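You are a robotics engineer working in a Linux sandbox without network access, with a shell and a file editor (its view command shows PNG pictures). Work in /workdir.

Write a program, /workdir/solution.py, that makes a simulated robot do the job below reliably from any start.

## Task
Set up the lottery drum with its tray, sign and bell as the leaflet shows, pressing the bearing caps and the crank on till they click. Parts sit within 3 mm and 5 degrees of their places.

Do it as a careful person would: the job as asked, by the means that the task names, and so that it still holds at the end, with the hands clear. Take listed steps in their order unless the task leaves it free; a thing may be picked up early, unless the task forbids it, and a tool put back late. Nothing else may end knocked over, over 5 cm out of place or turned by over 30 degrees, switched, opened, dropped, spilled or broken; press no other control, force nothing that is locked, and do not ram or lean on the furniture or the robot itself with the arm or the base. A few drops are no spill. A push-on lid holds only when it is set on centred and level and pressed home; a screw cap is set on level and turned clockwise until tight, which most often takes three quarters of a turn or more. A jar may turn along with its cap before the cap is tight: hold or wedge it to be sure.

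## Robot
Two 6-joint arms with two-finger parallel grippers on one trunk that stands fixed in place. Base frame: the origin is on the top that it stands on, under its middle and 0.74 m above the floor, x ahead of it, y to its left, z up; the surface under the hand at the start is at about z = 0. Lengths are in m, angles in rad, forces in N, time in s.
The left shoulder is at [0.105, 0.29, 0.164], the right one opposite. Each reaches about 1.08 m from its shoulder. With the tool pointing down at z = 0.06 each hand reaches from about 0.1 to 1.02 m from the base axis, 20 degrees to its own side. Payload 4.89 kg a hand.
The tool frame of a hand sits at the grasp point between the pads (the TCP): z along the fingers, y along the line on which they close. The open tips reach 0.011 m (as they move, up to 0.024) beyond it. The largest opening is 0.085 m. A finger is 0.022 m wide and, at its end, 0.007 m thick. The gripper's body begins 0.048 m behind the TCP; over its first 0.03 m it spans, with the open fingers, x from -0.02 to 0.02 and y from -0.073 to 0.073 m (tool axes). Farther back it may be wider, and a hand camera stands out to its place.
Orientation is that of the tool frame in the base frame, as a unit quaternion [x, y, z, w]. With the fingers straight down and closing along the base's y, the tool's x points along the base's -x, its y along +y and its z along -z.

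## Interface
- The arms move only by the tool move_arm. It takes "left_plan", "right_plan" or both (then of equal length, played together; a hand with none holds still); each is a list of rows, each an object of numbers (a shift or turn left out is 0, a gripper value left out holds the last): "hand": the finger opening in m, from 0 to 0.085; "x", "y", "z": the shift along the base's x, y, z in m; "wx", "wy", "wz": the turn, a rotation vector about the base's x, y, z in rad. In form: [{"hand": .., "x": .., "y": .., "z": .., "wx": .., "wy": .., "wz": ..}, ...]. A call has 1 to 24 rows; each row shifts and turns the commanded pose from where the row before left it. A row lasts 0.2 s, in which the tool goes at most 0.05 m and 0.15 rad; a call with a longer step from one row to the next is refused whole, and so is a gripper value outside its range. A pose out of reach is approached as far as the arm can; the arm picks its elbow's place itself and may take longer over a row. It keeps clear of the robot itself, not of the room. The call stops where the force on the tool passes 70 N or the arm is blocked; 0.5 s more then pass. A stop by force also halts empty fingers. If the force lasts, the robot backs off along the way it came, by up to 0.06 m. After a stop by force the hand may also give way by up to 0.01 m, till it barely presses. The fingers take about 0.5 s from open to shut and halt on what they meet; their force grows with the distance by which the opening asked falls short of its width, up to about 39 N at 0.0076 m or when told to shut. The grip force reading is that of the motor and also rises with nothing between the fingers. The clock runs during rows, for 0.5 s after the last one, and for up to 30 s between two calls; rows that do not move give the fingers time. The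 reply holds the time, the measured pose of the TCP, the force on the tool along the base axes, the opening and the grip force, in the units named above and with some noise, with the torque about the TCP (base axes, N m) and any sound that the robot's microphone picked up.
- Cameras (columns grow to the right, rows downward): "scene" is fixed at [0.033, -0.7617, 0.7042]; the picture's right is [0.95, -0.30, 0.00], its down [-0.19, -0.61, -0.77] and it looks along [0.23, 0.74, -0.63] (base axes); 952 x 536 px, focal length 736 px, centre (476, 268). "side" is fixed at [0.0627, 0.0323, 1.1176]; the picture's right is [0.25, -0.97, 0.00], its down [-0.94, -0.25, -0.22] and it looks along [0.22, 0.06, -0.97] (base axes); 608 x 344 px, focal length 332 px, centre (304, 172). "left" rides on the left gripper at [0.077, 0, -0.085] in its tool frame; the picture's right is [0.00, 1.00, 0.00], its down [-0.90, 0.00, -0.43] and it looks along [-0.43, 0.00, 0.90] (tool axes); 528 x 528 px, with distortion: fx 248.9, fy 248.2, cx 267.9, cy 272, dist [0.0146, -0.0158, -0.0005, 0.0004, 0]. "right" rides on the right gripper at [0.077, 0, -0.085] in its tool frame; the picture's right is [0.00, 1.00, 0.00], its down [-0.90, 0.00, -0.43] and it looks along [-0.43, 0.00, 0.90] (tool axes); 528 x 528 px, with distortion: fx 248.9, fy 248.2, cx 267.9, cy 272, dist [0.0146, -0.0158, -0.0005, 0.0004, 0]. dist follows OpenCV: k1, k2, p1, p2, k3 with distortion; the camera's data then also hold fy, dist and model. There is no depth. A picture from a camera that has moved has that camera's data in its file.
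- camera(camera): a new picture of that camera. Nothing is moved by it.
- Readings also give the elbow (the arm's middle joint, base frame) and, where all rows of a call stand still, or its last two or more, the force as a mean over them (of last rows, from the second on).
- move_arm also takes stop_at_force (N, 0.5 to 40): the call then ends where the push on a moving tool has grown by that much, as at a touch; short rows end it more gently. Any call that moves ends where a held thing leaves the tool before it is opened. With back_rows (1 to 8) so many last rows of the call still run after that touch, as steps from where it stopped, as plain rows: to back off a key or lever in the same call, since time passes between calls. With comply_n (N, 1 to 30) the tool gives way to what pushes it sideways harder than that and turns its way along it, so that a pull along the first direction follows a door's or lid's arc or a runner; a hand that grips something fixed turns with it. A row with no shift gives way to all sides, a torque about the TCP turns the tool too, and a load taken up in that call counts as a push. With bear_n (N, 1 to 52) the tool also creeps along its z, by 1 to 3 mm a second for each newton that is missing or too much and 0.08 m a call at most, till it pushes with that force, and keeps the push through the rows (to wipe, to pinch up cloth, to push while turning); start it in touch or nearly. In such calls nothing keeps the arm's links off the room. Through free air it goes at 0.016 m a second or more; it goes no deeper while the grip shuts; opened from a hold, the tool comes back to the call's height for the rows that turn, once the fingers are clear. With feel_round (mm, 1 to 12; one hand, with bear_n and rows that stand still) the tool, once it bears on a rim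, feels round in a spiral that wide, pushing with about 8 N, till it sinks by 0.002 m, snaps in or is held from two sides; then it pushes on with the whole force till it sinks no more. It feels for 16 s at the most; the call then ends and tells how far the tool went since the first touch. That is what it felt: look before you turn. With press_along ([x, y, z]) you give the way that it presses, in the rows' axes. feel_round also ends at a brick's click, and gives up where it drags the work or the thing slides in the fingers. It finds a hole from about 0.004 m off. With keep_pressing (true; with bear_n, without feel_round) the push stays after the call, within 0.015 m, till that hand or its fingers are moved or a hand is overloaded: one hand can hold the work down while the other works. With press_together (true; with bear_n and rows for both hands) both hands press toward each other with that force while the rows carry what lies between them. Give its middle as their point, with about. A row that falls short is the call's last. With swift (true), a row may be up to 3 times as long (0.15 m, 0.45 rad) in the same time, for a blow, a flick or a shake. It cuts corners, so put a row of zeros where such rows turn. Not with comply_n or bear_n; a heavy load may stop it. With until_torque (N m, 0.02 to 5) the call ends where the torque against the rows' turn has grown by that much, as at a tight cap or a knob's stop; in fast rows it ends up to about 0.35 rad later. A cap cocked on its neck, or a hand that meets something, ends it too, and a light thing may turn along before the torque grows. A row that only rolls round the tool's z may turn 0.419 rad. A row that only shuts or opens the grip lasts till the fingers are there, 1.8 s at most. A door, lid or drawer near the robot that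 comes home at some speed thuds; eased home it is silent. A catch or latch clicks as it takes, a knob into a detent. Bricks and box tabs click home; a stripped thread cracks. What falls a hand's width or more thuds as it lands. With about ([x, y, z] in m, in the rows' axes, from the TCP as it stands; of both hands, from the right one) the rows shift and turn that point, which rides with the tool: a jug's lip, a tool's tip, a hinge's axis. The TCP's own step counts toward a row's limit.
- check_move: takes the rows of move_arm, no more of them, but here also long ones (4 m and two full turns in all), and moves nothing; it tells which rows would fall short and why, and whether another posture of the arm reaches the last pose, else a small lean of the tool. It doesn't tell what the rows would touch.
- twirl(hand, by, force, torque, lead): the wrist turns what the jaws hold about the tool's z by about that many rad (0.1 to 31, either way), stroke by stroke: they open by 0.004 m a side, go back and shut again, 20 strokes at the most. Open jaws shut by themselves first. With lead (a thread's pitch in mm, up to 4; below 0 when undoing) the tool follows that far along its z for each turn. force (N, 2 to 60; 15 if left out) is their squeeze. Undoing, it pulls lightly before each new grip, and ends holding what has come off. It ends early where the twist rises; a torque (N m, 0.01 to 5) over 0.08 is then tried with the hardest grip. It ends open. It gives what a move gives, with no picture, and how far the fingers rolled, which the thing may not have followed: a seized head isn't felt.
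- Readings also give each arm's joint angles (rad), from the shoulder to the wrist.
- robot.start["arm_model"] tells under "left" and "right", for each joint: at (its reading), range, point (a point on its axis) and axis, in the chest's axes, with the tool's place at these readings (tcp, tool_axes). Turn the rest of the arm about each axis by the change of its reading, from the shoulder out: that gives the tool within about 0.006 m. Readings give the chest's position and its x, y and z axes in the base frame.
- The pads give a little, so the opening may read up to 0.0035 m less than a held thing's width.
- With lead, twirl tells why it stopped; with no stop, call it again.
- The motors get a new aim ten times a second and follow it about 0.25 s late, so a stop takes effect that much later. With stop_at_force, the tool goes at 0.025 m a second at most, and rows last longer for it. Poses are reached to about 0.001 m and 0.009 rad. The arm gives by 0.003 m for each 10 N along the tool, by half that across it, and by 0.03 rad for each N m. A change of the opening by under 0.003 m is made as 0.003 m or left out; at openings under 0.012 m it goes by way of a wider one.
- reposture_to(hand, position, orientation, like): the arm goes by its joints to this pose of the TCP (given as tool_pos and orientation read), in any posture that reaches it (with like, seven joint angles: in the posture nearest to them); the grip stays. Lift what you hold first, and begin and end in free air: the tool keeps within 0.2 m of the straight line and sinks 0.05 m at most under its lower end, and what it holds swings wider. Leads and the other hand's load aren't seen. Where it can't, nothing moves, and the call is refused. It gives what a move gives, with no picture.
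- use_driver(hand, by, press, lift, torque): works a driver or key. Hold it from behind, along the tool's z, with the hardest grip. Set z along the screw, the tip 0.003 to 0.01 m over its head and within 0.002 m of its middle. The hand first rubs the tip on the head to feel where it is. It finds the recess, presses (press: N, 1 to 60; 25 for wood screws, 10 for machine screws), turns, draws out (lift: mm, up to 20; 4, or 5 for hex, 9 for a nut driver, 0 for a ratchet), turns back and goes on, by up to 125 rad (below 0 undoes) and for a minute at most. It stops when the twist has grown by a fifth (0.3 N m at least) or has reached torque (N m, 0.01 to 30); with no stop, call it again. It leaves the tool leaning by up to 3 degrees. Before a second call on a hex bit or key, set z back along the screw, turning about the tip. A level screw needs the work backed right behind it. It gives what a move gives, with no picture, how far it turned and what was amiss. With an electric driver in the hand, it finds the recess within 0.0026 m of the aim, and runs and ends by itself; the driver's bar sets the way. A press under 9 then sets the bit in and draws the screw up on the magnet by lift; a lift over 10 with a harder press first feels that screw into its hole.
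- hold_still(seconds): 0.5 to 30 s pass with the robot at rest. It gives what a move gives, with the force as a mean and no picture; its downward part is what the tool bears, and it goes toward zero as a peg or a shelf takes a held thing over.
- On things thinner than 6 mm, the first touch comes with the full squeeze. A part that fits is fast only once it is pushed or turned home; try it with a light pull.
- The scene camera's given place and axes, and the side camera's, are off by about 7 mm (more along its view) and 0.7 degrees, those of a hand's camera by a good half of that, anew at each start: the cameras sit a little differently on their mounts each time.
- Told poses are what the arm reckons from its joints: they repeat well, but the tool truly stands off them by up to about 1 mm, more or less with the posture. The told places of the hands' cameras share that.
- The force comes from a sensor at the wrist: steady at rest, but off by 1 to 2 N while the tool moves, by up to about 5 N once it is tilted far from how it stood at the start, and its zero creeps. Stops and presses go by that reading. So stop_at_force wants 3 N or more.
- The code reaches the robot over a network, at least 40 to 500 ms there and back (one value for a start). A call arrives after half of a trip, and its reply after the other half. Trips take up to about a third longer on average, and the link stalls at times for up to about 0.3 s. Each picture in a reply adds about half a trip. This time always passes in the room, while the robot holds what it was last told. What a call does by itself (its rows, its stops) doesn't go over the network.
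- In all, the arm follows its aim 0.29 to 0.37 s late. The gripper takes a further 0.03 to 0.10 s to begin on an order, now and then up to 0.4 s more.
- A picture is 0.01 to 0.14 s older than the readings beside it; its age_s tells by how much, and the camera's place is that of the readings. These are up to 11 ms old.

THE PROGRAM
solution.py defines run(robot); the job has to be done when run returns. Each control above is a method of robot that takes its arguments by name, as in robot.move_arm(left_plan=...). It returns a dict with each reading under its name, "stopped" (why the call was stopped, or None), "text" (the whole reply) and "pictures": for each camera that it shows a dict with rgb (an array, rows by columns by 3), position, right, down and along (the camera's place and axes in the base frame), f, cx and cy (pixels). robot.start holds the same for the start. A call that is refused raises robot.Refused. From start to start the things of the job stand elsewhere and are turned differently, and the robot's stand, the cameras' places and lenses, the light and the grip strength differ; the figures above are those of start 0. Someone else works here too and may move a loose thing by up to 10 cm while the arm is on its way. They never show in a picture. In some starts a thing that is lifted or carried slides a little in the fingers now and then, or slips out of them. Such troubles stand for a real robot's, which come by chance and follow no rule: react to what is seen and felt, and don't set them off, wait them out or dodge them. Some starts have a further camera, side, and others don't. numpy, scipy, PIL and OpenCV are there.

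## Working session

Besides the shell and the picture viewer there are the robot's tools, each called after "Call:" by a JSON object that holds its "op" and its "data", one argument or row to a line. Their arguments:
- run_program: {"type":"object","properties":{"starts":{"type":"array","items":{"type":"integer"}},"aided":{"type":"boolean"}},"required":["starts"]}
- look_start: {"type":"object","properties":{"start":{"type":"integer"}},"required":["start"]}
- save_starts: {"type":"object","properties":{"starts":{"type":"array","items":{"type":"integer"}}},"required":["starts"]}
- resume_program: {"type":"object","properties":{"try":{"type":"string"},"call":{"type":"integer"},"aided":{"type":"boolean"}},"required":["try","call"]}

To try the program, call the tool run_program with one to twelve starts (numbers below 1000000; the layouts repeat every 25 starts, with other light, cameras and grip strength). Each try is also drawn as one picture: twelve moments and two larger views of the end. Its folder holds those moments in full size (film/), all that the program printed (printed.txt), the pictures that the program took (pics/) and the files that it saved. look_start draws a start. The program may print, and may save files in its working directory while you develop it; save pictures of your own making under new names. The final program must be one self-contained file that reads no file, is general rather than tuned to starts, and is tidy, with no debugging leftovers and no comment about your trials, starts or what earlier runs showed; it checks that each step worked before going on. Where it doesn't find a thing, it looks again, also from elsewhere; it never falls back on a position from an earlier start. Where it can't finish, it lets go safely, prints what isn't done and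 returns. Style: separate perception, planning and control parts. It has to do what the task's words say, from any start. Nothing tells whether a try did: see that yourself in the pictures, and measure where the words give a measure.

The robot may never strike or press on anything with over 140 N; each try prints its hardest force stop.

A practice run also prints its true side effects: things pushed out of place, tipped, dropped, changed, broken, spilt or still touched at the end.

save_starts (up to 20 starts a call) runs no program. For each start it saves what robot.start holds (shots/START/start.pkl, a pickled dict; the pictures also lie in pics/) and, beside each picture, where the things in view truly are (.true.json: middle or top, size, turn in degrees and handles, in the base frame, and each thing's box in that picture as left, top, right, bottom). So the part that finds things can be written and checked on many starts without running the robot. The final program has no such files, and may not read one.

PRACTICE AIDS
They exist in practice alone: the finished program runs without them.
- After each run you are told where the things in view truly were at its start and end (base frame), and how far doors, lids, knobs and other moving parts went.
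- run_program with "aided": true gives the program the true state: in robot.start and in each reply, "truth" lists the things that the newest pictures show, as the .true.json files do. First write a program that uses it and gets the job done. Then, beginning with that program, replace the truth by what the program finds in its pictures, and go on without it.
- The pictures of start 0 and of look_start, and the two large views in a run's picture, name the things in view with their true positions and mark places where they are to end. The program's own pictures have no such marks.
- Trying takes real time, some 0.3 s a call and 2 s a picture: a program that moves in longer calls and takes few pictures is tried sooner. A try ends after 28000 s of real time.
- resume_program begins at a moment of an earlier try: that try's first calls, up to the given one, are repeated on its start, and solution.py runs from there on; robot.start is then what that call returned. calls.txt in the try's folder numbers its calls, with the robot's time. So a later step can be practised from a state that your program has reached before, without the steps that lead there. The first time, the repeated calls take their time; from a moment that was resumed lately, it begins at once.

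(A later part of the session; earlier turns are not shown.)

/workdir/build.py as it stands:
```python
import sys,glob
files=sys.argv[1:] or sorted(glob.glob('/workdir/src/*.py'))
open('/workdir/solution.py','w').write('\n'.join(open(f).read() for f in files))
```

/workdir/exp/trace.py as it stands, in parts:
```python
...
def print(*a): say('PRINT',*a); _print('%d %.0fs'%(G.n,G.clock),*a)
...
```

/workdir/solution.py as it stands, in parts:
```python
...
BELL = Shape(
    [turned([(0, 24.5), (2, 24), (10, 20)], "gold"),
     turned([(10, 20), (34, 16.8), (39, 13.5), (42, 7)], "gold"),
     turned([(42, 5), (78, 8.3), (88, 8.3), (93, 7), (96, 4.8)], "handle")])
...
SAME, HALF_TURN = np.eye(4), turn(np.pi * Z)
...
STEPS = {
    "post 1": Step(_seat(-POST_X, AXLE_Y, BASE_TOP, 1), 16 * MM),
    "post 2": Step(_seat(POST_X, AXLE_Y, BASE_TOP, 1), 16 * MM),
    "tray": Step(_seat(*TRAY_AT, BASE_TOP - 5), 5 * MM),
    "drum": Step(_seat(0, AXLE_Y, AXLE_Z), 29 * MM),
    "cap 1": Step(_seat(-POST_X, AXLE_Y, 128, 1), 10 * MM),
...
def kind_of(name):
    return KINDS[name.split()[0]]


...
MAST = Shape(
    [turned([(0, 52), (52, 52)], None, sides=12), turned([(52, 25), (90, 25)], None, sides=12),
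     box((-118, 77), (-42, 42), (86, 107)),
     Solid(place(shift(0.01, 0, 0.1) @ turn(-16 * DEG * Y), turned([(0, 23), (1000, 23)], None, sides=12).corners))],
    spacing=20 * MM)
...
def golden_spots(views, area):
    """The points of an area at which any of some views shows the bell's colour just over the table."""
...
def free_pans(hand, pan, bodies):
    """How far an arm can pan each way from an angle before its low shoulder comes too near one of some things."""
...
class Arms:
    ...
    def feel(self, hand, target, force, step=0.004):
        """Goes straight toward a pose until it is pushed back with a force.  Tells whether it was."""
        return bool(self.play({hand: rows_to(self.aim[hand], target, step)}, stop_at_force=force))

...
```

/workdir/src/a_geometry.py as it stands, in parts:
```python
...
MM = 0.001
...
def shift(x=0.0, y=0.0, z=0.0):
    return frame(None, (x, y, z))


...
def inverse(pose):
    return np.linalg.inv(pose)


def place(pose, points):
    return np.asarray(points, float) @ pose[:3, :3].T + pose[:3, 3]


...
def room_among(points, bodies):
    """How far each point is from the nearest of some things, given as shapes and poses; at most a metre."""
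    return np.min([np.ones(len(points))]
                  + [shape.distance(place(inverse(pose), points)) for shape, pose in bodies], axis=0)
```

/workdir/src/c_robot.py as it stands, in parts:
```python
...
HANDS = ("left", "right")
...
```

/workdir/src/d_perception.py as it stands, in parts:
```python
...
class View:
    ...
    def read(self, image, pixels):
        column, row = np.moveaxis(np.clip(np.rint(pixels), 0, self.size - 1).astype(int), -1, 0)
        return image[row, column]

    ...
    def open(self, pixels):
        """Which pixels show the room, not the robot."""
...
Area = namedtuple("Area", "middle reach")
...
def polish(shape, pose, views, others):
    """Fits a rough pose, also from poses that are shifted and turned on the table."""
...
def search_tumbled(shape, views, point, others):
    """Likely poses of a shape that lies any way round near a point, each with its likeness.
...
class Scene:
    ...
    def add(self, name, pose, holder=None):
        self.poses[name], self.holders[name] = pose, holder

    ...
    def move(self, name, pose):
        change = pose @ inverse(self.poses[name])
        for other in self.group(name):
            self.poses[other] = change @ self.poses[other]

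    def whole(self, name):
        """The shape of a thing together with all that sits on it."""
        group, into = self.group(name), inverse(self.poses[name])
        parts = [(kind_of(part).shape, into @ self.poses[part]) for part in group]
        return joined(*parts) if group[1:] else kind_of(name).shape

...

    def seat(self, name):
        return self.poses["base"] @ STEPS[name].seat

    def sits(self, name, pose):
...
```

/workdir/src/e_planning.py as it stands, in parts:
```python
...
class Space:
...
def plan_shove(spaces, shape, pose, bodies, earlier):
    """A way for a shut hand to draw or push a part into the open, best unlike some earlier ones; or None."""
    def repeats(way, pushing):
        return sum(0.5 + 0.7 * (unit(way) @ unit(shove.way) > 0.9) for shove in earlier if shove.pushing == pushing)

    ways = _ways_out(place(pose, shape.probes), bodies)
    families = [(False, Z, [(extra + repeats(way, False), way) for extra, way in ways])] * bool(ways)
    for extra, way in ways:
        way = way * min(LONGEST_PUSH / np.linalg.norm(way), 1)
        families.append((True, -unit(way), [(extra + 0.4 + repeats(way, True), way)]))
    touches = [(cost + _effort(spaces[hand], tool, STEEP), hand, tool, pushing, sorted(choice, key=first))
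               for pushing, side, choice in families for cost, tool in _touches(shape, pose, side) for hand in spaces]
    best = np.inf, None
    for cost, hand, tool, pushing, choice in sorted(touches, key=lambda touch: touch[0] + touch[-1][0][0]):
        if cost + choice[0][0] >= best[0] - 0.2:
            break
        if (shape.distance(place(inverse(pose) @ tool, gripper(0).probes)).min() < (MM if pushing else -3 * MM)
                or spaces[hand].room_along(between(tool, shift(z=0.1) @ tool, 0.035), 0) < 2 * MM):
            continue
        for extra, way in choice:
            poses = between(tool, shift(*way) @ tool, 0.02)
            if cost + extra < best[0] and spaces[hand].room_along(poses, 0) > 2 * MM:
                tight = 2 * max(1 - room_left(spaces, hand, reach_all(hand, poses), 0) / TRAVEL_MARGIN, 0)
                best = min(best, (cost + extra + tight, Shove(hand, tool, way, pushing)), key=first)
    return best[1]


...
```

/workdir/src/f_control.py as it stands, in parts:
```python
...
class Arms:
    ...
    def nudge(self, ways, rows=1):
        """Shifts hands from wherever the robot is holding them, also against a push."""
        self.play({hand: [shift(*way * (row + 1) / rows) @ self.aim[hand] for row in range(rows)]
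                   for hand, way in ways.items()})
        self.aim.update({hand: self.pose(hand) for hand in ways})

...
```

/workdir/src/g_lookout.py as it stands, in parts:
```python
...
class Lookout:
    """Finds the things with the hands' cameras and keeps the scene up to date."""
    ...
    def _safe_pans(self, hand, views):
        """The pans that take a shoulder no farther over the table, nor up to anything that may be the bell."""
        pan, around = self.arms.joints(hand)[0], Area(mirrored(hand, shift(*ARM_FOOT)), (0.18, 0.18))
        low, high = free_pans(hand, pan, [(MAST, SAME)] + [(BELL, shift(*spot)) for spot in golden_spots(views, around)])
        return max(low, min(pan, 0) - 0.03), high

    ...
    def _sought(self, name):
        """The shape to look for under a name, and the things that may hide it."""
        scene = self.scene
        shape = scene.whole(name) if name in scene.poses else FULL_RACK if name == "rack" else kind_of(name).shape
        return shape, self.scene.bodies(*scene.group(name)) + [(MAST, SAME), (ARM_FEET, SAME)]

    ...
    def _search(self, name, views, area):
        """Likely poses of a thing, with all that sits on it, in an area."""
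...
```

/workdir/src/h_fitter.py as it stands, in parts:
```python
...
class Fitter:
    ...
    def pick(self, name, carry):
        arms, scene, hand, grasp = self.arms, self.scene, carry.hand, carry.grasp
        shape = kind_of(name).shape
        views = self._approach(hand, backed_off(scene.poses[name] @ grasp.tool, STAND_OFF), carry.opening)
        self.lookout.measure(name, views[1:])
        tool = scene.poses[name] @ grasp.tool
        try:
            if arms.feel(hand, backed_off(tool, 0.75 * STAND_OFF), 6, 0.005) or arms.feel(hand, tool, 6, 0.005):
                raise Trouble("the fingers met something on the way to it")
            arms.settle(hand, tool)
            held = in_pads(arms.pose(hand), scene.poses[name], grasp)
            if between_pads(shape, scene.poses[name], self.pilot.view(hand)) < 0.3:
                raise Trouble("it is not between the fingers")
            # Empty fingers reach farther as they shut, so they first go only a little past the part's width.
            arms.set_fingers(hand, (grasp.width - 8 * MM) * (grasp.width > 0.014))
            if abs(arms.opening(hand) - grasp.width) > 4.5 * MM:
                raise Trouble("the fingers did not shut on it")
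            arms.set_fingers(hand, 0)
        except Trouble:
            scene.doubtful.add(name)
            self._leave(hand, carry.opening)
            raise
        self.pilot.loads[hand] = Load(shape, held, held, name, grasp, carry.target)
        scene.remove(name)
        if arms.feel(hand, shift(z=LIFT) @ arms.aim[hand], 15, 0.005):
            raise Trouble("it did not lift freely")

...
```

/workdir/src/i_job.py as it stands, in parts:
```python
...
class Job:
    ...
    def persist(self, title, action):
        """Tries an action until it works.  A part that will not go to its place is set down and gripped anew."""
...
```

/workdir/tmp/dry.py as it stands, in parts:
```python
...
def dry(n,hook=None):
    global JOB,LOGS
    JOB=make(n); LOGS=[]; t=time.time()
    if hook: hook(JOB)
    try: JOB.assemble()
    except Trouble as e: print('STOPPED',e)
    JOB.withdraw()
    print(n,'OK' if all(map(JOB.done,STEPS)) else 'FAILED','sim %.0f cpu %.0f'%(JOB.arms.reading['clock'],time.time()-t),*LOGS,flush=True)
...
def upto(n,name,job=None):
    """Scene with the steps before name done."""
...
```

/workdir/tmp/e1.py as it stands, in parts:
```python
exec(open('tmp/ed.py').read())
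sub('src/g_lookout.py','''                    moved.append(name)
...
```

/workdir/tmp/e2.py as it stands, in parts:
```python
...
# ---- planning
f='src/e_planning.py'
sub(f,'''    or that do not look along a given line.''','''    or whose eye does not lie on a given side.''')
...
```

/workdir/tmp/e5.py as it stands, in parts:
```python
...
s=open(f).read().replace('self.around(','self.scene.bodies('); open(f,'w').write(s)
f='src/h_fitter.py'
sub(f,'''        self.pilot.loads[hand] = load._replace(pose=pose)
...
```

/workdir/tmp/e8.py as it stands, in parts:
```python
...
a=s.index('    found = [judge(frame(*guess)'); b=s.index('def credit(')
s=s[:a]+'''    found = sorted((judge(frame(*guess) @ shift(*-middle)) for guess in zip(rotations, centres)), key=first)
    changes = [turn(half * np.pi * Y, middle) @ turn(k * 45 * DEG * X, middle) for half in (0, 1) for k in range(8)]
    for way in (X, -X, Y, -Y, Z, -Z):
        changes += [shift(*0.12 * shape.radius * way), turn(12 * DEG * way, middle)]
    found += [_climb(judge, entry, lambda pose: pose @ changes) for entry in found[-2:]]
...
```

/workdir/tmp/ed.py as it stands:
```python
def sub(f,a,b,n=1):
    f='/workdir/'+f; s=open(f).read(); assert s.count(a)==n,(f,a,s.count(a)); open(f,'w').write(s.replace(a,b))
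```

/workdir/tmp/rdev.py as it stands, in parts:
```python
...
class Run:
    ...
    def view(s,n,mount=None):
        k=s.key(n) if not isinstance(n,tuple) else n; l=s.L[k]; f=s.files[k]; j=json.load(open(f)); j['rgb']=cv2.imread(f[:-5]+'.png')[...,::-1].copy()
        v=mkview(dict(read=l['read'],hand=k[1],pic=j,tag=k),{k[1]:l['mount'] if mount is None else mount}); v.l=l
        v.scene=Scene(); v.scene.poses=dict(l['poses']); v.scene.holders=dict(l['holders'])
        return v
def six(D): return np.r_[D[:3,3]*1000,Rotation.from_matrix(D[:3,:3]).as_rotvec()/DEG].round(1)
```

```bash
cd /workdir && cp -r src src_bak14 && cat tmp/dry.py | head -120; cat tmp/t94.py
```

```text
# planning-only dry run: perception replaced by truth
import sys,traceback
exec(open('/workdir/tmp/rdev.py').read()); exec(open('/workdir/tmp/mock.py').read())
ATTEMPTS=2
class Dry(Mock):
    def __init__(s,n):
        super().__init__(n); s.job=None; s.grip=None
    def check_move(s,**k): return {}
    def move_arm(s,left_plan=None,right_plan=None,**kw):
        r=super().move_arm(left_plan,right_plan,**kw); r['stopped']=None; r['heard']='snap' if 'bear_n' in kw else None
        for h in HANDS:
            if s.grip and s.grip[0]==h and r[h+'_width']<s.grip[1]: r[h+'_width']=s.grip[1]
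        return r
@functools.lru_cache(None)
def known(): return [make(n).true for n in range(12)]
def synth(seed):
    R=np.random.default_rng(seed); job=make(seed%12); L=job.true['leaflet']; K=known()
    balls=np.vstack([forward(h,job.arms.joints(h))[1][0] for h in HANDS]); rad=np.tile(BALL_RADII,2)
    while True:
        P={'leaflet':L}; B=[(LEAFLET,L),(MAST,SAME),(ARM_FEET,SAME)]
        for k in 'base drum rack crank bell tray'.split()+['cap 1','cap 2']:
            sh=FULL_RACK if k=='rack' else kind_of(k).shape
            for _ in range(30):
                src=K[R.integers(12)]; p=L@inverse(src['leaflet'])@src[k if k[:3]!='cap' else 'cap %d'%R.integers(1,3)]
                a=R.uniform(-180,180) if k[:3] in('cap','tra') else R.uniform(-12,12)+(90*R.integers(4) if k=='base' and R.uniform()<0.4 else 0)
                p=shift(*R.uniform(-0.025,0.025,2))@turn(a*DEG*Z,place(p,sh.centre))@p; pts=place(p,sh.probes)
                if room_among(pts,B).min()>0.013 and min(room_among(place(q,o.probes),[(sh,p)]).min() for o,q in B)>0.013 and (np.linalg.norm(pts[:,None]-balls,axis=2)-rad).min()>0.01: break
            else: break
            P[k]=p; B.append((sh,p))
        else: break
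    job.true=P; return job
def make(n,things=None):
    if n>=100: return synth(n)
    m=Dry(n); job=Job(m); m.job=job; P={}
    D=pickle.load(open(f'/workdir/runs/006_start{n+25}/data.pkl','rb')) if n<12 else m.start; T=[(NAMES[t['name']],)+true_pose(t) for t in D['truth'] if t['name'] in NAMES]
    if n==13: P['leaflet']=[pickle.load(open(sorted(glob.glob('/workdir/runs/030_start13/0*.pkl'))[0],'rb'))['scene']['poses']['leaflet']]
    for k,sh,p in T: P.setdefault(k,[]).append(p)
    P={k:v[0] for k,v in P.items() if k not in('cap','post','sign')}|{'cap 1':P['cap'][0],'cap 2':P['cap'][1],'_sign':P['sign'][0]}
    if (inverse(P['rack'])@P['_sign'])[1,3]<0: P['rack']=P['rack']@HALF_TURN
    job.true=P; job.n=n; return job
class V:
    def __init__(s,T): s.mount=None; s.tool=T; s.eye=place(T,CAMERA[:3,3])
_pv=Pilot.view; _gs=golden_spots
Pilot.view=lambda s,hand,picture=None: V(s.arms.pose(hand)) if picture is None else _pv(s,hand,picture)
golden_spots=lambda views,area:_gs([v for v in views if isinstance(v,View)],area)
search_leaflet=lambda views:(1,JOB.true['leaflet'])
_wa=walls_around
walls_around=lambda leaflet,views:pickle.load(open("/workdir/tmp/walls.pkl","rb"))[JOB.n] if JOB.n<12 else _wa(JOB.true['leaflet'],[_pv(JOB.pilot,'left',JOB.arms.robot.start['pictures']['left'])])
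WALL=0.55
fit=lambda shape,pose,*a,**k:pose
slid_in_hand=lambda shape,g,views:g
between_pads=lambda *a:1
def _find(s,name,views=None,sure=0):
    if name in s.scene.poses:
        pt=place(s.scene.poses[name],kind_of(name).shape.centre); s.look_at(pt*(1,1,0)+0.02*Z,0.28,s.scene.group(name)); return s._enter(name,JOB.true.get('lost '+name,s.scene.poses[name]))
    s._enter(name,JOB.true[name])
Lookout.find=_find; Lookout.review=lambda s,v:None; Lookout.measure=lambda s,n,v:None; Lookout.shows=lambda s,n,v:1
def _roll(s,span): s.views_of('drum',2); return s.scene.roll_of('drum')
Lookout.drum_roll=_roll
def _pk(s,hand,rel,out): s._line_up(hand,rel,0); return 0
Fitter._peck=_pk
def _po(s,hand,rel,stand): s._line_up(hand,rel,0); return True
Fitter._push_on=_po
_feel=Arms.feel
def feel(s,hand,target,force,step=0.004):
    _feel(s,hand,target,force,step); f=sys._getframe(1).f_code.co_name
    if f=='set_down' and step<0.002: _feel(s,hand,shift(z=0.012)@target,force); return True
    if f=='shove' and step<0.002 and not sys._getframe(1).f_locals['shove'].pushing: _feel(s,hand,shift(z=0.005)@target,force); return True
    if f=='press_cap': _feel(s,hand,shift(z=0.006)@target,force); return True
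    return False
Arms.feel=feel
_pick=Fitter.pick
def pick(s,name,carry):
    s.arms.robot.grip=(carry.hand,carry.grasp.width); LOGS.append('%s:%s/%.0f/%.0f-%.0f°/%.1f'%(name,carry.hand[0],carry.grasp.width*1e3,slant(s.scene.poses[name]@carry.grasp.tool)/DEG,slant(carry.target@carry.grasp.tool)/DEG,carry.cost)); _pick(s,name,carry)
Fitter.pick=pick
_dr=Fitter.shove
def dr(s,name,d):
    _dr(s,name,d); LOGS.append(('push%s' if d.pushing else 'drag%s')%(d.way[:2]*100).round().astype(int)); sc=s.scene; k=kind_of(name); P=sc.poses[name]
    pts=place(P,k.shape.probes)
    if name!='drum' and room_among(pts,sc.bodies(name)).min()>0.004:
        o=[(P[2,:3]@(r@t)[2,:3],r@t) for r in k.rests for t in k.twins]; r=max(o,key=first)[1]; c=place(P,k.shape.centre)
        a=max(np.arange(72)*5*DEG,key=lambda a:np.trace((turn(a*Z)@r)[:3,:3].T@P[:3,:3])); sc.poses[name]=shift(c[0],c[1],float(sc.floor(c[None])[0]))@turn(a*Z)@r
Fitter.shove=dr
_lg=Fitter._let_go
def lg(s,*a): s.arms.robot.grip=None; _lg(s,*a)
Fitter._let_go=lg
_td=Fitter.turn_drum
def td(s,*a): _td(s,*a); LOGS.append('roll %.0f'%(s.scene.roll_of('drum')/DEG))
Fitter.turn_drum=td
def dry(n,hook=None):
    global JOB,LOGS
    JOB=make(n); LOGS=[]; t=time.time()
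    if hook: hook(JOB)
    try: JOB.assemble()
    except Trouble as e: print('STOPPED',e)
    JOB.withdraw()
    print(n,'OK' if all(map(JOB.done,STEPS)) else 'FAILED','sim %.0f cpu %.0f'%(JOB.arms.reading['clock'],time.time()-t),*LOGS,flush=True)
if __name__=='__main__' and len(sys.argv)>1 and sys.argv[0].endswith('dry.py'):
    for n in map(int,sys.argv[1:]): dry(n)
def why(space,joints,opening,load=None):
    import copy
    names={id(k.shape):n for n,k in KINDS.items()}|{id(MAST):'mast',id(NEXT_PLACE):'next'}
    def part(**k):
        s=copy.copy(space); s.bodies=[]; s.planes=np.array([(0,0,1,9.)]); s.pans=(-9,9); s.shunned=[]; s.other_balls=space.other_balls[:1]; s.other_radii=space.other_radii[:1]
        vars(s).update(k); return s.clearance(joints,opening,load).min()
    own=part(); out={'self':own}
    for i,p in enumerate(space.planes): out['plane%d'%i]=part(planes=p[None])
    for i,b in enumerate(space.bodies): out[names.get(id(b[0]),'gripper')+str(i)]=part(bodies=[b])
    out['pans']=part(pans=space.pans); out['otherarm']=part(other_balls=space.other_balls,other_radii=space.other_radii)
    return {k:round(v*1000) for k,v in out.items() if v<0.03 and (k=='self' or v<own)}
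def upto(n,name,job=None):
    """Scene with the steps before name done."""
    global JOB,LOGS
    JOB=job or make(n); LOGS=[]; sc=JOB.scene; sc.add('leaflet',JOB.true['leaflet']); sc.walls=walls_around(None,None)
    for k in 'base rack drum bell tray crank'.split()+['cap 1','cap 2']: JOB.lookout._enter(k,JOB.true[k])
    for k in STEPS:
        if k==name: break
        sc.add(k,sc.seat(k),'drum' if k=='crank' else 'base')
    return JOB
def explain(job,name,pose,top=6):
exec(open('/workdir/tmp/dry.py').read())
poses,holders=pickle.load(open('tmp/s165.pkl','rb'))
job=upto(15,'post 2')
for n,p in poses.items(): job.scene.add(n,p,holders[n])
job.arms.nudge({hand: (0.45 - job.arms.aim[hand][2, 3]) * Z for hand in HANDS}, 8)
def sh(s,name,d): LOGS.append('shove')
Fitter.shove=sh
try: job.persist('post 2',functools.partial(job.do_step,'post 2'))
finally: print(LOGS)
```

```bash
cd /workdir && cat > tmp/t98.py <<'E'
exec(open('/workdir/tmp/dry.py').read())
R=Run(35,150); ks=sorted(k[0] for k in R.L); n=min(k for k in ks if k>323); v=R.view(n)
job=upto(0,'post 1')
for k,p in v.scene.poses.items(): job.scene.add(k,p,v.scene.holders[k])
print(n,six(inverse(job.scene.poses['rack'])@job.scene.poses['post 1']),job.scene.holders)
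job.arms.nudge({hand: (0.45 - job.arms.aim[hand][2, 3]) * Z for hand in HANDS}, 8)
t=time.time()
try: job.persist('post 1',functools.partial(job.do_step,'post 1'))
finally: print(LOGS,time.time()-t)
E
cat > tmp/t99.py <<'E'
exec(open('/workdir/tmp/rdev.py').read())
R=Run(35,150)
class P: pass
for group in ([359,363,367,371],[386,390,394,398],[414,418,422]):
    vs=[R.view(n) for n in group]; p=P(); p.arms=None; p.scene=vs[0].scene; L=Lookout(p); sc=p.scene
    f=L._search('rack',vs,Area(shift(*sc.poses['rack'][:2,3]),(0.13,0.13)))
    print('rack',[(round(a,2),six(inverse(sc.poses['rack'])@b)) for a,b in f[:2]]); sc.move('rack',f[0][1])
    shape,others=L._sought('post 1'); pt=place(sc.poses['post 1'],shape.centre)
    print(' post',[(round(a,2),six(inverse(sc.poses['rack'])@b)) for a,b in search_tumbled(shape,vs[-3:],pt,others)[:2]],round(polish(shape,sc.poses['post 1'],vs[-3:],others)[0],2))
for r,s in ((31,46),(31,71),(24,125),(24,130)):
    try: R=Run(r,s)
    except Exception as e: print(r,s,e); continue
    ks=sorted(k[0] for k in R.L)[-16:]; vs=[R.view(n) for n in ks]; p=P(); p.arms=None; p.scene=vs[-1].scene; L=Lookout(p); sc=p.scene
    vs=[v for v in vs if v.scene.holders.get('sign')!='rack']
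    f=L._search('rack',vs,Area(shift(*sc.poses['rack'][:2,3]),(0.2,0.2)))
    print(r,s,'empty rack',len(vs),[(round(a,2),six(inverse(sc.poses['rack'])@b)) for a,b in f[:2]])
E
(python tmp/t98.py 2>&1 | tail -8) & python tmp/t99.py 2>&1 | tail -20; wait
```

```text
326 [ -1.2 -50.5  33.3 -26.   -0.    0.1] {'leaflet': None, 'base': None, 'post 1': None, 'post 2': 'rack', 'sign': 'rack', 'rack': None, 'drum': None, 'bell': None, 'tray': None, 'crank': None, 'cap 1': None, 'cap 2': None}
['post 1:l/51/4-30°/2.1', 'post 1:r/12/0-0°/0.4'] 8.492931604385376
rack [(np.float64(0.61), array([-17.5,  -6.6,   0. ,   0. ,   0. , -12.5])), (np.float64(0.24), array([ -6.1,  45.6,   0. ,   0. ,  -0. , 167.7]))]
 post [(np.float64(0.17), array([ 20.4, -38.7,  20.8,  51.8, -88.2, -98.1])), (np.float64(0.2), array([   7.9,  -47. ,   23.5,   68.5,  -97.8, -119.9]))] 0.39
rack [(np.float64(0.66), array([-17.5,  -6.5,   0. ,  -0. ,  -0. , -12.4])), (np.float64(0.29), array([-17.5,  -6.6,   0. ,   0. ,  -0. , 167.6]))]
 post [(np.float64(0.2), array([  22.3,  -45.4,   14. ,   29.8,  -93.2, -103.7])), (np.float64(0.23), array([  3.3, -51. ,  35. , -56.6, 107.6, 103.9]))] 0.44
rack [(np.float64(0.6), array([-17.6,  -6.6,   0. ,  -0. ,   0. , -12.3])), (np.float64(0.27), array([-14.9,  -6.6,   0. ,   0. ,   0. , 165.4]))]
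 post [(np.float64(0.16), array([ 14.9, -40.2,  21.1,  44. , -97. , -89.8])), (np.float64(0.17), array([   8.7,  -42.4,   23.9,   49.7, -109.7,  -96.2]))] 0.49
31 46 empty rack 13 [(np.float64(0.82), array([ 1.1, -0.4, -0. ,  0. , -0. , -0.2])), (np.float64(0.82), array([ 1.1, -0.4, -0. ,  0. , -0. , -0.1]))]
31 71 empty rack 16 [(np.float64(0.72), array([ 0.3, -1.1, -0. ,  0. , -0. ,  0.1])), (np.float64(0.72), array([ 0.3, -1.1,  0. , -0. , -0. ,  0.1]))]
24 125 list index out of range
24 130 list index out of range
```

```bash
cd /workdir && cat tmp/t76.py; python - <<'E'
exec(open('/workdir/tmp/rdev.py').read())
R=Run(35,150)
for n in (323,347,367,422):
    v=R.view(n)
    for t in v.l['truth']:
        if 'post' in t['name'] or 'sign' in t['name']: print(n,t['name'],t['centre'],t['yaw'],t['tilt'],t['foot_top_z'])
E
python tmp/t76.py 35:150:363 35:150:367 35:150:371 35:150:414 35:150:418 35:150:422; grep -n "def search_tumbled" -A48 src/d_perception.py
```

```text
exec(open('/workdir/tmp/rdev.py').read())
import sys
np.set_printoptions(precision=3,suppress=True,linewidth=200)
tiles=[]
for a in sys.argv[1:]:
    r,st,*ns=map(int,a.split(':')); R=Run(r,st)
    for n in ns:
        k=min(R.L,key=lambda k:abs(k[0]-n)); im=cv2.imread(R.files[k][:-5]+'.png'); im=cv2.resize(im,(440,440),interpolation=cv2.INTER_AREA)
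        cv2.putText(im,'%d %d %s'%(st,*k),(5,20),0,0.6,(0,0,255),2); tiles.append(im)
tiles+= [tiles[0]*0]*(-len(tiles)%4)
cv2.imwrite('/workdir/tmp/o.png',np.vstack([np.hstack(tiles[i:i+4]) for i in range(0,len(tiles),4)]))
323 drum post [0.427, 0.3, 0.074] 29.0 6 [0.008, 0.141]
323 drum post [0.443, 0.27, 0.078] 29.0 26 [0.016, 0.14]
323 prize sign [0.403, 0.343, 0.06] 29.0 0 [0.01, 0.11]
323 post rack [0.43, 0.295, 0.012] -61.0 0 [0.0, 0.024]
347 drum post [0.421, 0.294, 0.074] 23.0 6 [0.008, 0.141]
347 drum post [0.428, 0.264, 0.078] 26.0 30 [0.015, 0.14]
347 prize sign [0.402, 0.339, 0.06] 23.0 0 [0.01, 0.11]
347 post rack [0.423, 0.289, 0.012] -67.0 0 [0.0, 0.024]
367 drum post [0.4, 0.286, 0.081] 20.0 18 [0.009, 0.154]
367 drum post [0.406, 0.253, 0.078] 27.0 36 [0.013, 0.144]
367 prize sign [0.402, 0.333, 0.06] 17.0 0 [0.01, 0.11]
367 post rack [0.418, 0.28, 0.012] -73.0 0 [0.0, 0.024]
422 drum post [0.4, 0.286, 0.081] 20.0 18 [0.009, 0.154]
422 drum post [0.406, 0.253, 0.078] 27.0 36 [0.013, 0.144]
422 prize sign [0.402, 0.333, 0.06] 17.0 0 [0.01, 0.11]
422 post rack [0.418, 0.28, 0.012] -73.0 0 [0.0, 0.024]
441:def search_tumbled(shape, views, point, others):
442-    """Likely poses of a shape that lies any way round near a point, each with its likeness.
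443-
444-    A shrinking flock of poses is jostled to where it covers most of the shape's colours, and then fitted to the edges.
445-    """
446-    random, picked = np.random.default_rng(0), np.flatnonzero(np.isin(shape.skin_colours, list(COLOURS)))
447-    picked, middle = picked[::max(1, len(picked) // 200)], shape.centroid
448-    names = shape.skin_colours[picked]
449-    maps = [_evidence(view, set(names), others) for view in views]
450-
451-    def cover(rotations, centres):
452-        points = (shape.skin[picked] - middle) @ rotations.transpose(0, 2, 1) + centres[:, None]
453-        normals, total = shape.skin_normals[picked] @ rotations.transpose(0, 2, 1), 0.0
454-        for view, evidence in zip(views, maps):
455-            pixels, facing = view.project(points), np.maximum((normals * unit(view.eye - points)).sum(axis=2), 0)
456-            for name, image in evidence.items():
457-                total = total + (view.read(image, pixels[:, names == name]) * facing[:, names == name]).sum(axis=1)
458-        return total / len(picked) + 10 * np.minimum(points[..., 2].min(axis=1), 0)
459-
460-    cloud = point + random.uniform(-1, 1, (40000, 3)) * (shape.radius + 0.025)
461-    cloud = cloud[cloud[:, 2] > 0]
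462-    filled = sum(view.read(np.max(list(evidence.values()), axis=0), view.project(cloud))
463-                 for view, evidence in zip(views, maps))
464-    centres = cloud[np.argsort(-filled)[:400]]
465-    centres = 0.3 * centres + 0.7 * np.median(centres, axis=0)
466-    rotations = Rotation.random(400, random_state=0).as_matrix()
467-    scores = cover(rotations, centres)
468-    for count, step in zip(np.geomspace(400, 16, 40).astype(int), np.geomspace(0.25, 0.02, 40)):
469-        kept = []
470-        for k in np.argsort(-scores):
471-            traces = (rotations[kept] * rotations[k]).sum(axis=(1, 2))
472-            if len(kept) < count and not np.any(traces > 1 + 2 * np.cos(15 * DEG)):
473-                kept.append(k)
474-        parents, jolts = np.resize(kept, 800), random.normal(size=(2, 800, 3)) * step * random.uniform(size=(2, 800, 1))
475-        jolts[:, :len(kept)] = 0
476-        rotations = Rotation.from_rotvec(jolts[0]).as_matrix() @ rotations[parents]
477-        centres = centres[parents] + jolts[1] * shape.radius
478-        scores = cover(rotations, centres)
479-        best = [max(np.flatnonzero(parents == k), key=scores.__getitem__) for k in kept]
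480-        rotations, centres, scores = rotations[best], centres[best], scores[best]
481-
482-    judge = functools.partial(judged, shape, views=views, others=others, spread=LEANING, reaches=(5, 4, 2.5))
483-    found = sorted((judge(frame(*guess) @ shift(*-middle)) for guess in zip(rotations, centres)), key=first)
484-    changes = [turn(half * np.pi * Y, middle) @ turn(k * 45 * DEG * X, middle) for half in (0, 1) for k in range(8)]
485-    for way in (X, -X, Y, -Y, Z, -Z):
486-        changes += [shift(*0.12 * shape.radius * way), turn(12 * DEG * way, middle)]
487-    found += [_climb(judge, entry, lambda pose: pose @ changes) for entry in found[-2:]]
488-    return [(score, pose) for score, pose in found if place(pose, shape.corners)[:, 2].min() > -5 * MM]
489-
```

View /workdir/tmp/o.png

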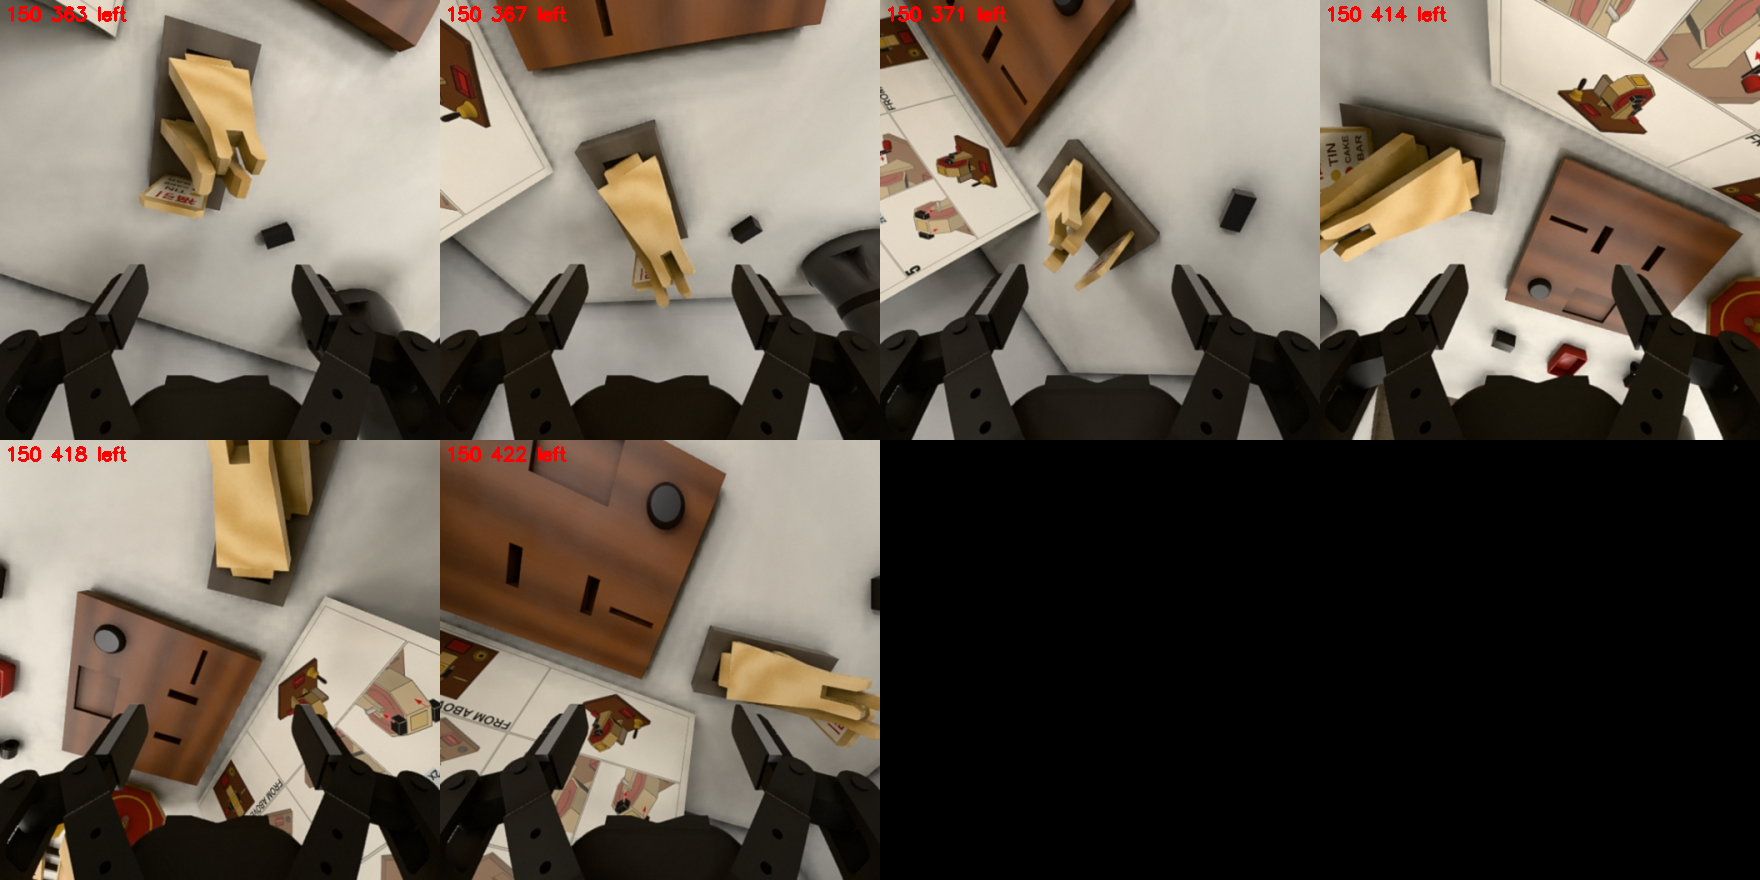

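```bash
cd /workdir && python - <<'E'
exec(open('tmp/ed.py').read())
sub('src/d_perception.py','''    def seat(self, name):
        return self.poses["base"] @ STEPS[name].seat
''','''    def touching(self, name):
        """The loose things, each with all that sits on it, against which a part lies."""
        points = place(self.poses[name], kind_of(name).shape.probes)
        return {other for other, holder in self.holders.items() if holder is None and other not in (name, "leaflet")
                and room_among(points, [(self.whole(other), self.poses[other])]).min() < 5 * MM}

    def seat(self, name):
        return self.poses["base"] @ STEPS[name].seat
''')
sub('src/h_fitter.py','''        scene.doubtful.add(name)
        touched = arms.feel(''','''        scene.doubtful |= {name} | scene.touching(name)
        touched = arms.feel(''')
sub('src/e_planning.py','[(extra + 0.4 + repeats(way, True), way)]','[(extra + repeats(way, True), way)]')
E
grep -n "def joined" -B2 -A10 src/a_geometry.py; awk 'length>120{print FILENAME": "FNR": "length}' src/*.py; python build.py; python -m pyflakes solution.py 2>&1 | head; cat tmp/par.sh; cat tmp/t96.py
```

```text
217-
218-
219:def joined(*pieces):
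220-    """One shape out of several, each given with its pose."""
221-    solids = [Solid(place(pose, solid.corners), solid.colour) for shape, pose in pieces for solid in shape.solids]
222-    lines = [(*place(pose, line[:2]), *(line[2:] @ pose[:3, :3].T)) for shape, pose in pieces for line in shape.lines]
223-    return Shape(solids, lines, spacing=4 * MM)
224-
225-
226-def room_among(points, bodies):
227-    """How far each point is from the nearest of some things, given as shapes and poses; at most a metre."""
228-    return np.min([np.ones(len(points))]
229-                  + [shape.distance(place(inverse(pose), points)) for shape, pose in bodies], axis=0)
src/g_lookout.py: 58: 121
python3.13: No module named pyflakes
#!/bin/bash
# usage: par.sh script n...
s=$1; shift
printf '%s\n' "$@" | OMP_NUM_THREADS=1 xargs -P 2 -I{} sh -c "timeout 280 python $s {} > /workdir/tmp/par_{}.txt 2>&1 || echo {} TIMEOUT >> /workdir/tmp/par_{}.txt"
for n in "$@"; do cat /workdir/tmp/par_$n.txt; rm /workdir/tmp/par_$n.txt; done
exec(open('/workdir/tmp/t92.py').read())
import signal
def boom(*a): raise RuntimeError
signal.signal(signal.SIGALRM,boom)
for a in sys.argv[1:]:
    n,_,only=a.partition(':'); n=int(n)
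    for k in map(int,only.split(',')) if only else range(36):
        job,name,P=setup(n,k); t=time.time(); o=io.StringIO(); nr=near(job,name,P); signal.alarm(200)
        with contextlib.redirect_stdout(o), contextlib.suppress(Trouble,RuntimeError): job.persist(name,functools.partial(job.do_step,name))
        signal.alarm(0)
        print('%d:%d'%(n,k),name.replace(' ','_'),'OK  ' if job.done(name) else 'FAIL','tilt %.0f'%(np.arccos(np.clip(P[2,2],-1,1))/DEG),place(P,kind_of(name).shape.centre),nr,'%.0fs'%(time.time()-t),*[l.partition(':')[2] if l.startswith(name) else l for l in LOGS],o.getvalue().replace('\n',' ')[:110],flush=True)
```

```bash
cd /workdir && python - <<'E'
exec(open('tmp/ed.py').read())
sub('src/g_lookout.py','''        low, high = free_pans(hand, pan, [(MAST, SAME)] + [(BELL, shift(*spot)) for spot in golden_spots(views, around)])
''','''        bells = [(BELL, shift(*spot)) for spot in golden_spots(views, around)]
        low, high = free_pans(hand, pan, [(MAST, SAME)] + bells)
''')
E
cat > tmp/lint.py <<'E'
import ast,re,builtins,symtable
src=open('/workdir/solution.py').read(); tree=ast.parse(src)
print('lines',src.count('\n'),'long',[i+1 for i,l in enumerate(src.split('\n')) if len(l)>120 or l!=l.rstrip()])
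loads={n.id for n in ast.walk(tree) if isinstance(n,ast.Name) and isinstance(n.ctx,ast.Load)}|{n.attr for n in ast.walk(tree) if isinstance(n,ast.Attribute) and isinstance(n.ctx,ast.Load)}
top=symtable.symtable(src,'s','exec'); G={s.get_name() for s in top.get_symbols() if s.is_assigned() or s.is_imported()}
print('unused globals',G-loads-{'run'})
print('unused methods',{f.name for c in ast.walk(tree) if isinstance(c,ast.ClassDef) for f in c.body if isinstance(f,ast.FunctionDef)}-loads-{'__init__'})
print('unused attrs',{n.attr for n in ast.walk(tree) if isinstance(n,ast.Attribute) and isinstance(n.ctx,ast.Store)}-loads)
def walk(t):
    for s in t.get_symbols():
        if s.is_global() and s.get_name() not in G and not hasattr(builtins,s.get_name()): print('undefined',t.get_name(),s.get_name())
    for c in t.get_children(): walk(c)
walk(top)
for f in ast.walk(tree):
    if isinstance(f,ast.FunctionDef):
        L={n.id for n in ast.walk(f) if isinstance(n,ast.Name) and isinstance(n.ctx,ast.Load)}
        S={n.id for n in ast.walk(f) if isinstance(n,ast.Name) and isinstance(n.ctx,ast.Store)}|{a.arg for a in f.args.args}
        if S-L-{'_'}: print('unused local',f.name,S-L-{'_'})
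print([w for w in('open(','pickle','truth','start 0','trial','debug','TODO') if w in src])
E
python build.py; python tmp/lint.py; tmp/par.sh tmp/t52.py $(seq 0 23) > tmp/dry_all.txt; grep -v '^==' tmp/dry_all.txt | cut -c1-200 | head -20; grep -c '^==' tmp/dry_all.txt; grep '^==' tmp/dry_all.txt | cut -c1-100 | head -30
```

```text
lines 2846 long []
unused globals set()
unused methods set()
unused attrs set()
unused local anyhow {'hand', 'target', 'tool'}
unused local goes_on {'hand', 'tool'}
['open(']
0 OK sim 559 cpu 15 post 1:l/12/0-0°/0.4 post 2:l/12/0-0°/0.1 tray:r/50/0-0°/1.1 drum:r/54/0-0°/0.1 cap 1:l/37/15-15°/1.6 cap 2:l/37/15-15°/1.5 roll -81 crank:r/22/0-9°/0.7 roll 0 sign:l/6/0-0°/0.1 be
1 OK sim 546 cpu 19 post 1:r/12/0-0°/0.7 post 2:r/12/0-0°/0.4 tray:r/70/0-0°/1.5 drum:r/54/0-0°/0.3 cap 1:r/37/15-15°/1.7 cap 2:r/37/15-15°/1.8 roll -81 crank:l/22/0-9°/1.0 roll -0 sign:r/6/0-0°/0.5 b
2 OK sim 593 cpu 23 post 1:l/12/0-0°/0.4 post 2:l/12/0-0°/0.1 tray:r/50/0-0°/1.2 drum:r/54/0-0°/0.2 cap 1:r/19/0-0°/1.6 cap 1:r/37/15-15°/1.5 cap 2:l/37/15-15°/1.5 roll -81 crank:r/22/0-9°/0.8 roll -0
3 OK sim 605 cpu 26 post 1:r/12/0-0°/0.7 post 2:r/12/0-0°/0.4 tray:r/70/0-0°/2.0 drum:r/54/0-0°/0.2 cap 1:r/37/15-15°/1.8 cap 2:r/37/15-15°/1.7 roll -99 crank:l/22/0-9°/1.0 roll -0 sign:r/6/0-0°/0.4 b
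4 OK sim 626 cpu 41 post 1:r/12/0-0°/0.7 post 2:l/12/0-0°/0.1 tray:l/70/15-15°/2.4 drum:r/54/0-0°/0.1 cap 1:r/37/15-15°/1.7 cap 2:l/37/15-15°/1.6 roll -117 crank:l/22/0-27°/1.1 roll -0 sign:r/6/0-0°/0
5 OK sim 581 cpu 17 post 1:l/12/0-0°/0.3 post 2:l/12/0-0°/0.0 tray:l/50/0-0°/1.0 drum:r/54/0-0°/0.3 cap 1:l/37/15-15°/1.4 cap 2:r/37/15-15°/1.9 roll -81 crank:r/22/0-9°/0.8 roll 0 sign:l/6/0-0°/0.1 be
6 OK sim 560 cpu 19 post 1:l/12/0-0°/0.5 post 2:l/12/0-0°/0.2 tray:l/50/0-0°/1.2 drum:r/54/0-0°/0.1 cap 1:r/37/15-15°/1.9 cap 2:l/37/15-15°/1.5 roll -99 crank:l/22/0-9°/0.9 roll 0 sign:l/6/0-0°/0.2 be
7 OK sim 561 cpu 18 post 1:l/12/0-0°/0.4 post 2:l/12/0-0°/0.1 tray:r/50/0-0°/1.3 drum:r/54/0-0°/0.2 cap 1:l/37/30-30°/2.2 cap 2:l/37/15-15°/1.4 roll -81 crank:r/22/0-9°/0.7 roll 0 sign:l/6/0-0°/0.2 be
8 OK sim 573 cpu 16 post 1:l/12/0-0°/0.5 post 2:l/12/0-0°/0.1 tray:r/50/0-0°/1.6 drum:r/54/0-0°/0.2 cap 1:l/37/15-15°/1.4 cap 2:l/37/15-15°/1.7 roll -81 crank:r/22/0-9°/0.8 roll -0 sign:l/6/0-0°/0.2 b
9 OK sim 598 cpu 38 post 1:l/12/0-0°/0.5 post 2:l/12/0-0°/0.2 tray:r/50/0-0°/1.3 drum:r/54/0-0°/0.2 cap 1:l/37/15-15°/1.5 cap 2:l/37/15-15°/1.6 roll -81 np np np np crank:l/22/0-9°/1.1 roll 0 sign:l/6
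10 OK sim 601 cpu 28 post 1:l/12/0-0°/0.5 post 2:l/12/0-0°/0.1 tray:r/50/0-0°/1.2 drum:r/54/0-0°/0.1 cap 1:r/37/15-15°/1.7 cap 2:r/37/15-15°/1.8 roll -81 np crank:l/22/0-9°/0.9 roll -0 sign:r/6/0-0°/0
11 OK sim 558 cpu 15 post 1:l/12/0-0°/0.5 post 2:l/12/0-0°/0.1 tray:l/50/0-0°/1.1 drum:r/54/0-0°/0.2 cap 1:l/37/15-15°/1.5 cap 2:l/37/15-15°/1.5 roll -81 crank:l/22/0-9°/0.9 roll -0 sign:l/6/0-0°/0.2 
12 OK sim 567 cpu 21 post 1:l/12/0-0°/0.5 post 2:r/12/0-0°/0.5 tray:r/50/15-15°/2.2 drum:r/54/0-0°/0.2 cap 1:l/37/15-15°/1.6 cap 2:r/37/15-15°/1.7 roll -81 crank:l/22/0-9°/0.9 roll -0 sign:r/6/0-0°/0.
13 OK sim 578 cpu 16 post 1:l/12/0-0°/0.4 post 2:l/12/0-0°/0.2 tray:r/50/0-0°/1.2 drum:r/54/0-0°/0.2 cap 1:l/37/15-15°/1.5 cap 2:r/37/15-15°/1.7 roll -81 crank:r/22/0-9°/0.7 roll -0 sign:r/6/0-0°/0.6 
14 OK sim 556 cpu 15 post 1:l/12/0-0°/0.5 post 2:l/12/0-0°/0.1 tray:r/50/0-0°/1.2 drum:r/54/0-0°/0.2 cap 1:l/37/15-15°/1.5 cap 2:r/37/45-45°/3.5 roll -81 crank:l/22/0-9°/0.9 roll -0 sign:l/6/0-0°/0.2 
15 OK sim 617 cpu 31 post 1:r/12/0-0°/0.8 post 2:r/12/0-0°/0.6 tray:r/50/0-0°/1.1 drum:r/54/0-0°/0.2 cap 1:l/37/45-45°/3.0 cap 2:l/37/30-30°/2.3 roll -99 crank:l/22/0-9°/0.8 roll 0 sign:r/6/0-0°/0.6 b
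16 OK sim 560 cpu 16 post 1:l/12/0-0°/0.5 post 2:l/12/0-0°/0.2 tray:l/50/0-0°/1.1 drum:r/54/0-0°/0.2 cap 1:l/37/15-15°/1.5 cap 2:l/37/15-15°/1.6 roll -99 crank:l/22/0-9°/1.0 roll -0 sign:l/6/0-0°/0.2 
17 OK sim 524 cpu 28 post 1:l/12/0-0°/0.5 post 2:l/12/0-0°/0.1 tray:r/50/0-0°/1.2 drum:r/54/0-0°/0.1 cap 1:r/37/15-15°/1.8 cap 2:r/37/15-15°/1.7 roll -81 crank:r/22/15-17°/1.4 roll -0 sign:l/6/0-0°/0.
18 OK sim 534 cpu 18 post 1:l/12/0-0°/0.5 post 2:l/12/0-0°/0.1 tray:l/50/0-0°/1.0 drum:r/54/0-0°/0.1 cap 1:r/37/15-15°/1.6 cap 2:l/37/15-15°/1.5 roll -81 crank:r/22/0-9°/0.7 roll -0 sign:l/6/0-0°/0.2 
19 OK sim 563 cpu 15 post 1:l/12/0-0°/0.5 post 2:l/12/0-0°/0.2 tray:r/50/0-0°/1.2 drum:r/54/0-0°/0.2 cap 1:l/37/15-15°/1.4 cap 2:l/37/15-15°/1.5 roll -81 crank:l/22/0-9°/0.9 roll 0 sign:l/6/0-0°/0.1 b
24
== 0
== 1
== 2
== 3
== 4
== 5
== 6
== 7
== 8
== 9
== 10
== 11
== 12
== 13
== 14
== 15
== 16
== 17
== 18
== 19
== 20
== 21
== 22
== 23
```

```bash
cd /workdir && grep -v '^==' tmp/dry_all.txt | tail -n +21 | cut -c1-330; grep -n "open(" solution.py; head -40 solution.py
```

```text
20 OK sim 603 cpu 27 post 1:l/12/0-0°/0.4 post 2:l/12/0-0°/0.1 np tray:r/50/0-0°/2.0 drum:r/54/0-0°/0.3 cap 1:l/37/30-30°/3.3 cap 2:l/37/15-15°/1.5 roll -99 crank:l/22/0-9°/0.7 roll 0 sign:l/6/0-0°/0.2 bell:r/16/0-0°/0.2 roll 0
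MOCK: out of reach left
21 OK sim 774 cpu 128 bell:l/13/30-30°/2.4 post 1:l/12/0-0°/0.6 post 2:l/12/0-0°/0.2 tray:r/50/0-0°/1.4 drum:r/54/0-0°/0.6 cap 1:r/19/30-30°/2.5 cap 1:r/37/15-15°/1.8 cap 2:l/37/15-15°/1.4 crank:l/24/15-15°/3.0 roll -81 crank:l/22/15-17°/1.4 roll 0 sign:r/6/0-0°/0.4 bell:r/16/0-0°/0.4 roll 0
22 OK sim 530 cpu 17 post 1:l/12/0-0°/0.5 post 2:l/12/0-0°/0.2 tray:l/50/0-0°/1.1 drum:r/54/0-0°/0.2 cap 1:l/37/15-15°/1.6 cap 2:l/37/15-15°/1.5 roll -81 crank:r/22/0-9°/0.9 roll 0 sign:l/6/0-0°/0.1 bell:l/16/0-0°/0.5 roll 0
23 OK sim 560 cpu 22 post 1:l/12/0-0°/0.4 post 2:l/12/0-0°/0.1 tray:r/70/0-0°/1.7 drum:r/54/0-0°/0.1 cap 1:l/37/15-15°/1.5 cap 2:r/37/15-15°/1.7 roll -81 crank:r/22/15-17°/1.5 roll -0 sign:l/6/0-0°/0.2 bell:r/16/0-0°/0.3 roll -0
618:    def open(self, pixels):
637:        seen = self.open(pixels)
829:        seen = view.open(pixels)
855:            seen = view.open(spots)
870:    worth = [view.open(view.project(around)).mean() ** 3 / np.linalg.norm(view.eye - point) for view in views]
951:    mask = view.open(np.dstack(np.meshgrid(*map(np.arange, view.size)))).astype(np.uint8)
1055:            level, seen = view.read(view.tones[..., 2], pixels), view.open(pixels)
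1080:        if unit(place(inverse(face), view.eye) - HATCH.mean(axis=0))[2] > 0.3 and view.open(np.vstack(patches)).all():
"""Sets up the lottery drum: posts, tray, drum, bearing caps, crank, sign, bell.

The file has five parts: geometry and the parts' shapes, perception, planning,
control, and the job itself.  Lengths are in metres, poses are 4x4 matrices.
"""
import contextlib
import functools
import itertools
import re
from collections import namedtuple

import cv2
import numpy as np
from scipy.spatial import ConvexHull
from scipy.spatial.transform import Rotation

# =============================================================================
# Geometry
# =============================================================================

MM = 0.001
DEG = np.pi / 180
X, Y, Z = np.eye(3)


def first(entry):
    """What a score or cost with its subject is sorted by."""
    return entry[0]


def unit(v):
    v = np.asarray(v, float)
    return v / np.maximum(np.linalg.norm(v, axis=-1, keepdims=True), 1e-12)


def frame(rotation=None, origin=(0, 0, 0)):
    pose = np.eye(4)
    if rotation is not None:
        pose[:3, :3] = rotation
    pose[:3, 3] = origin
```

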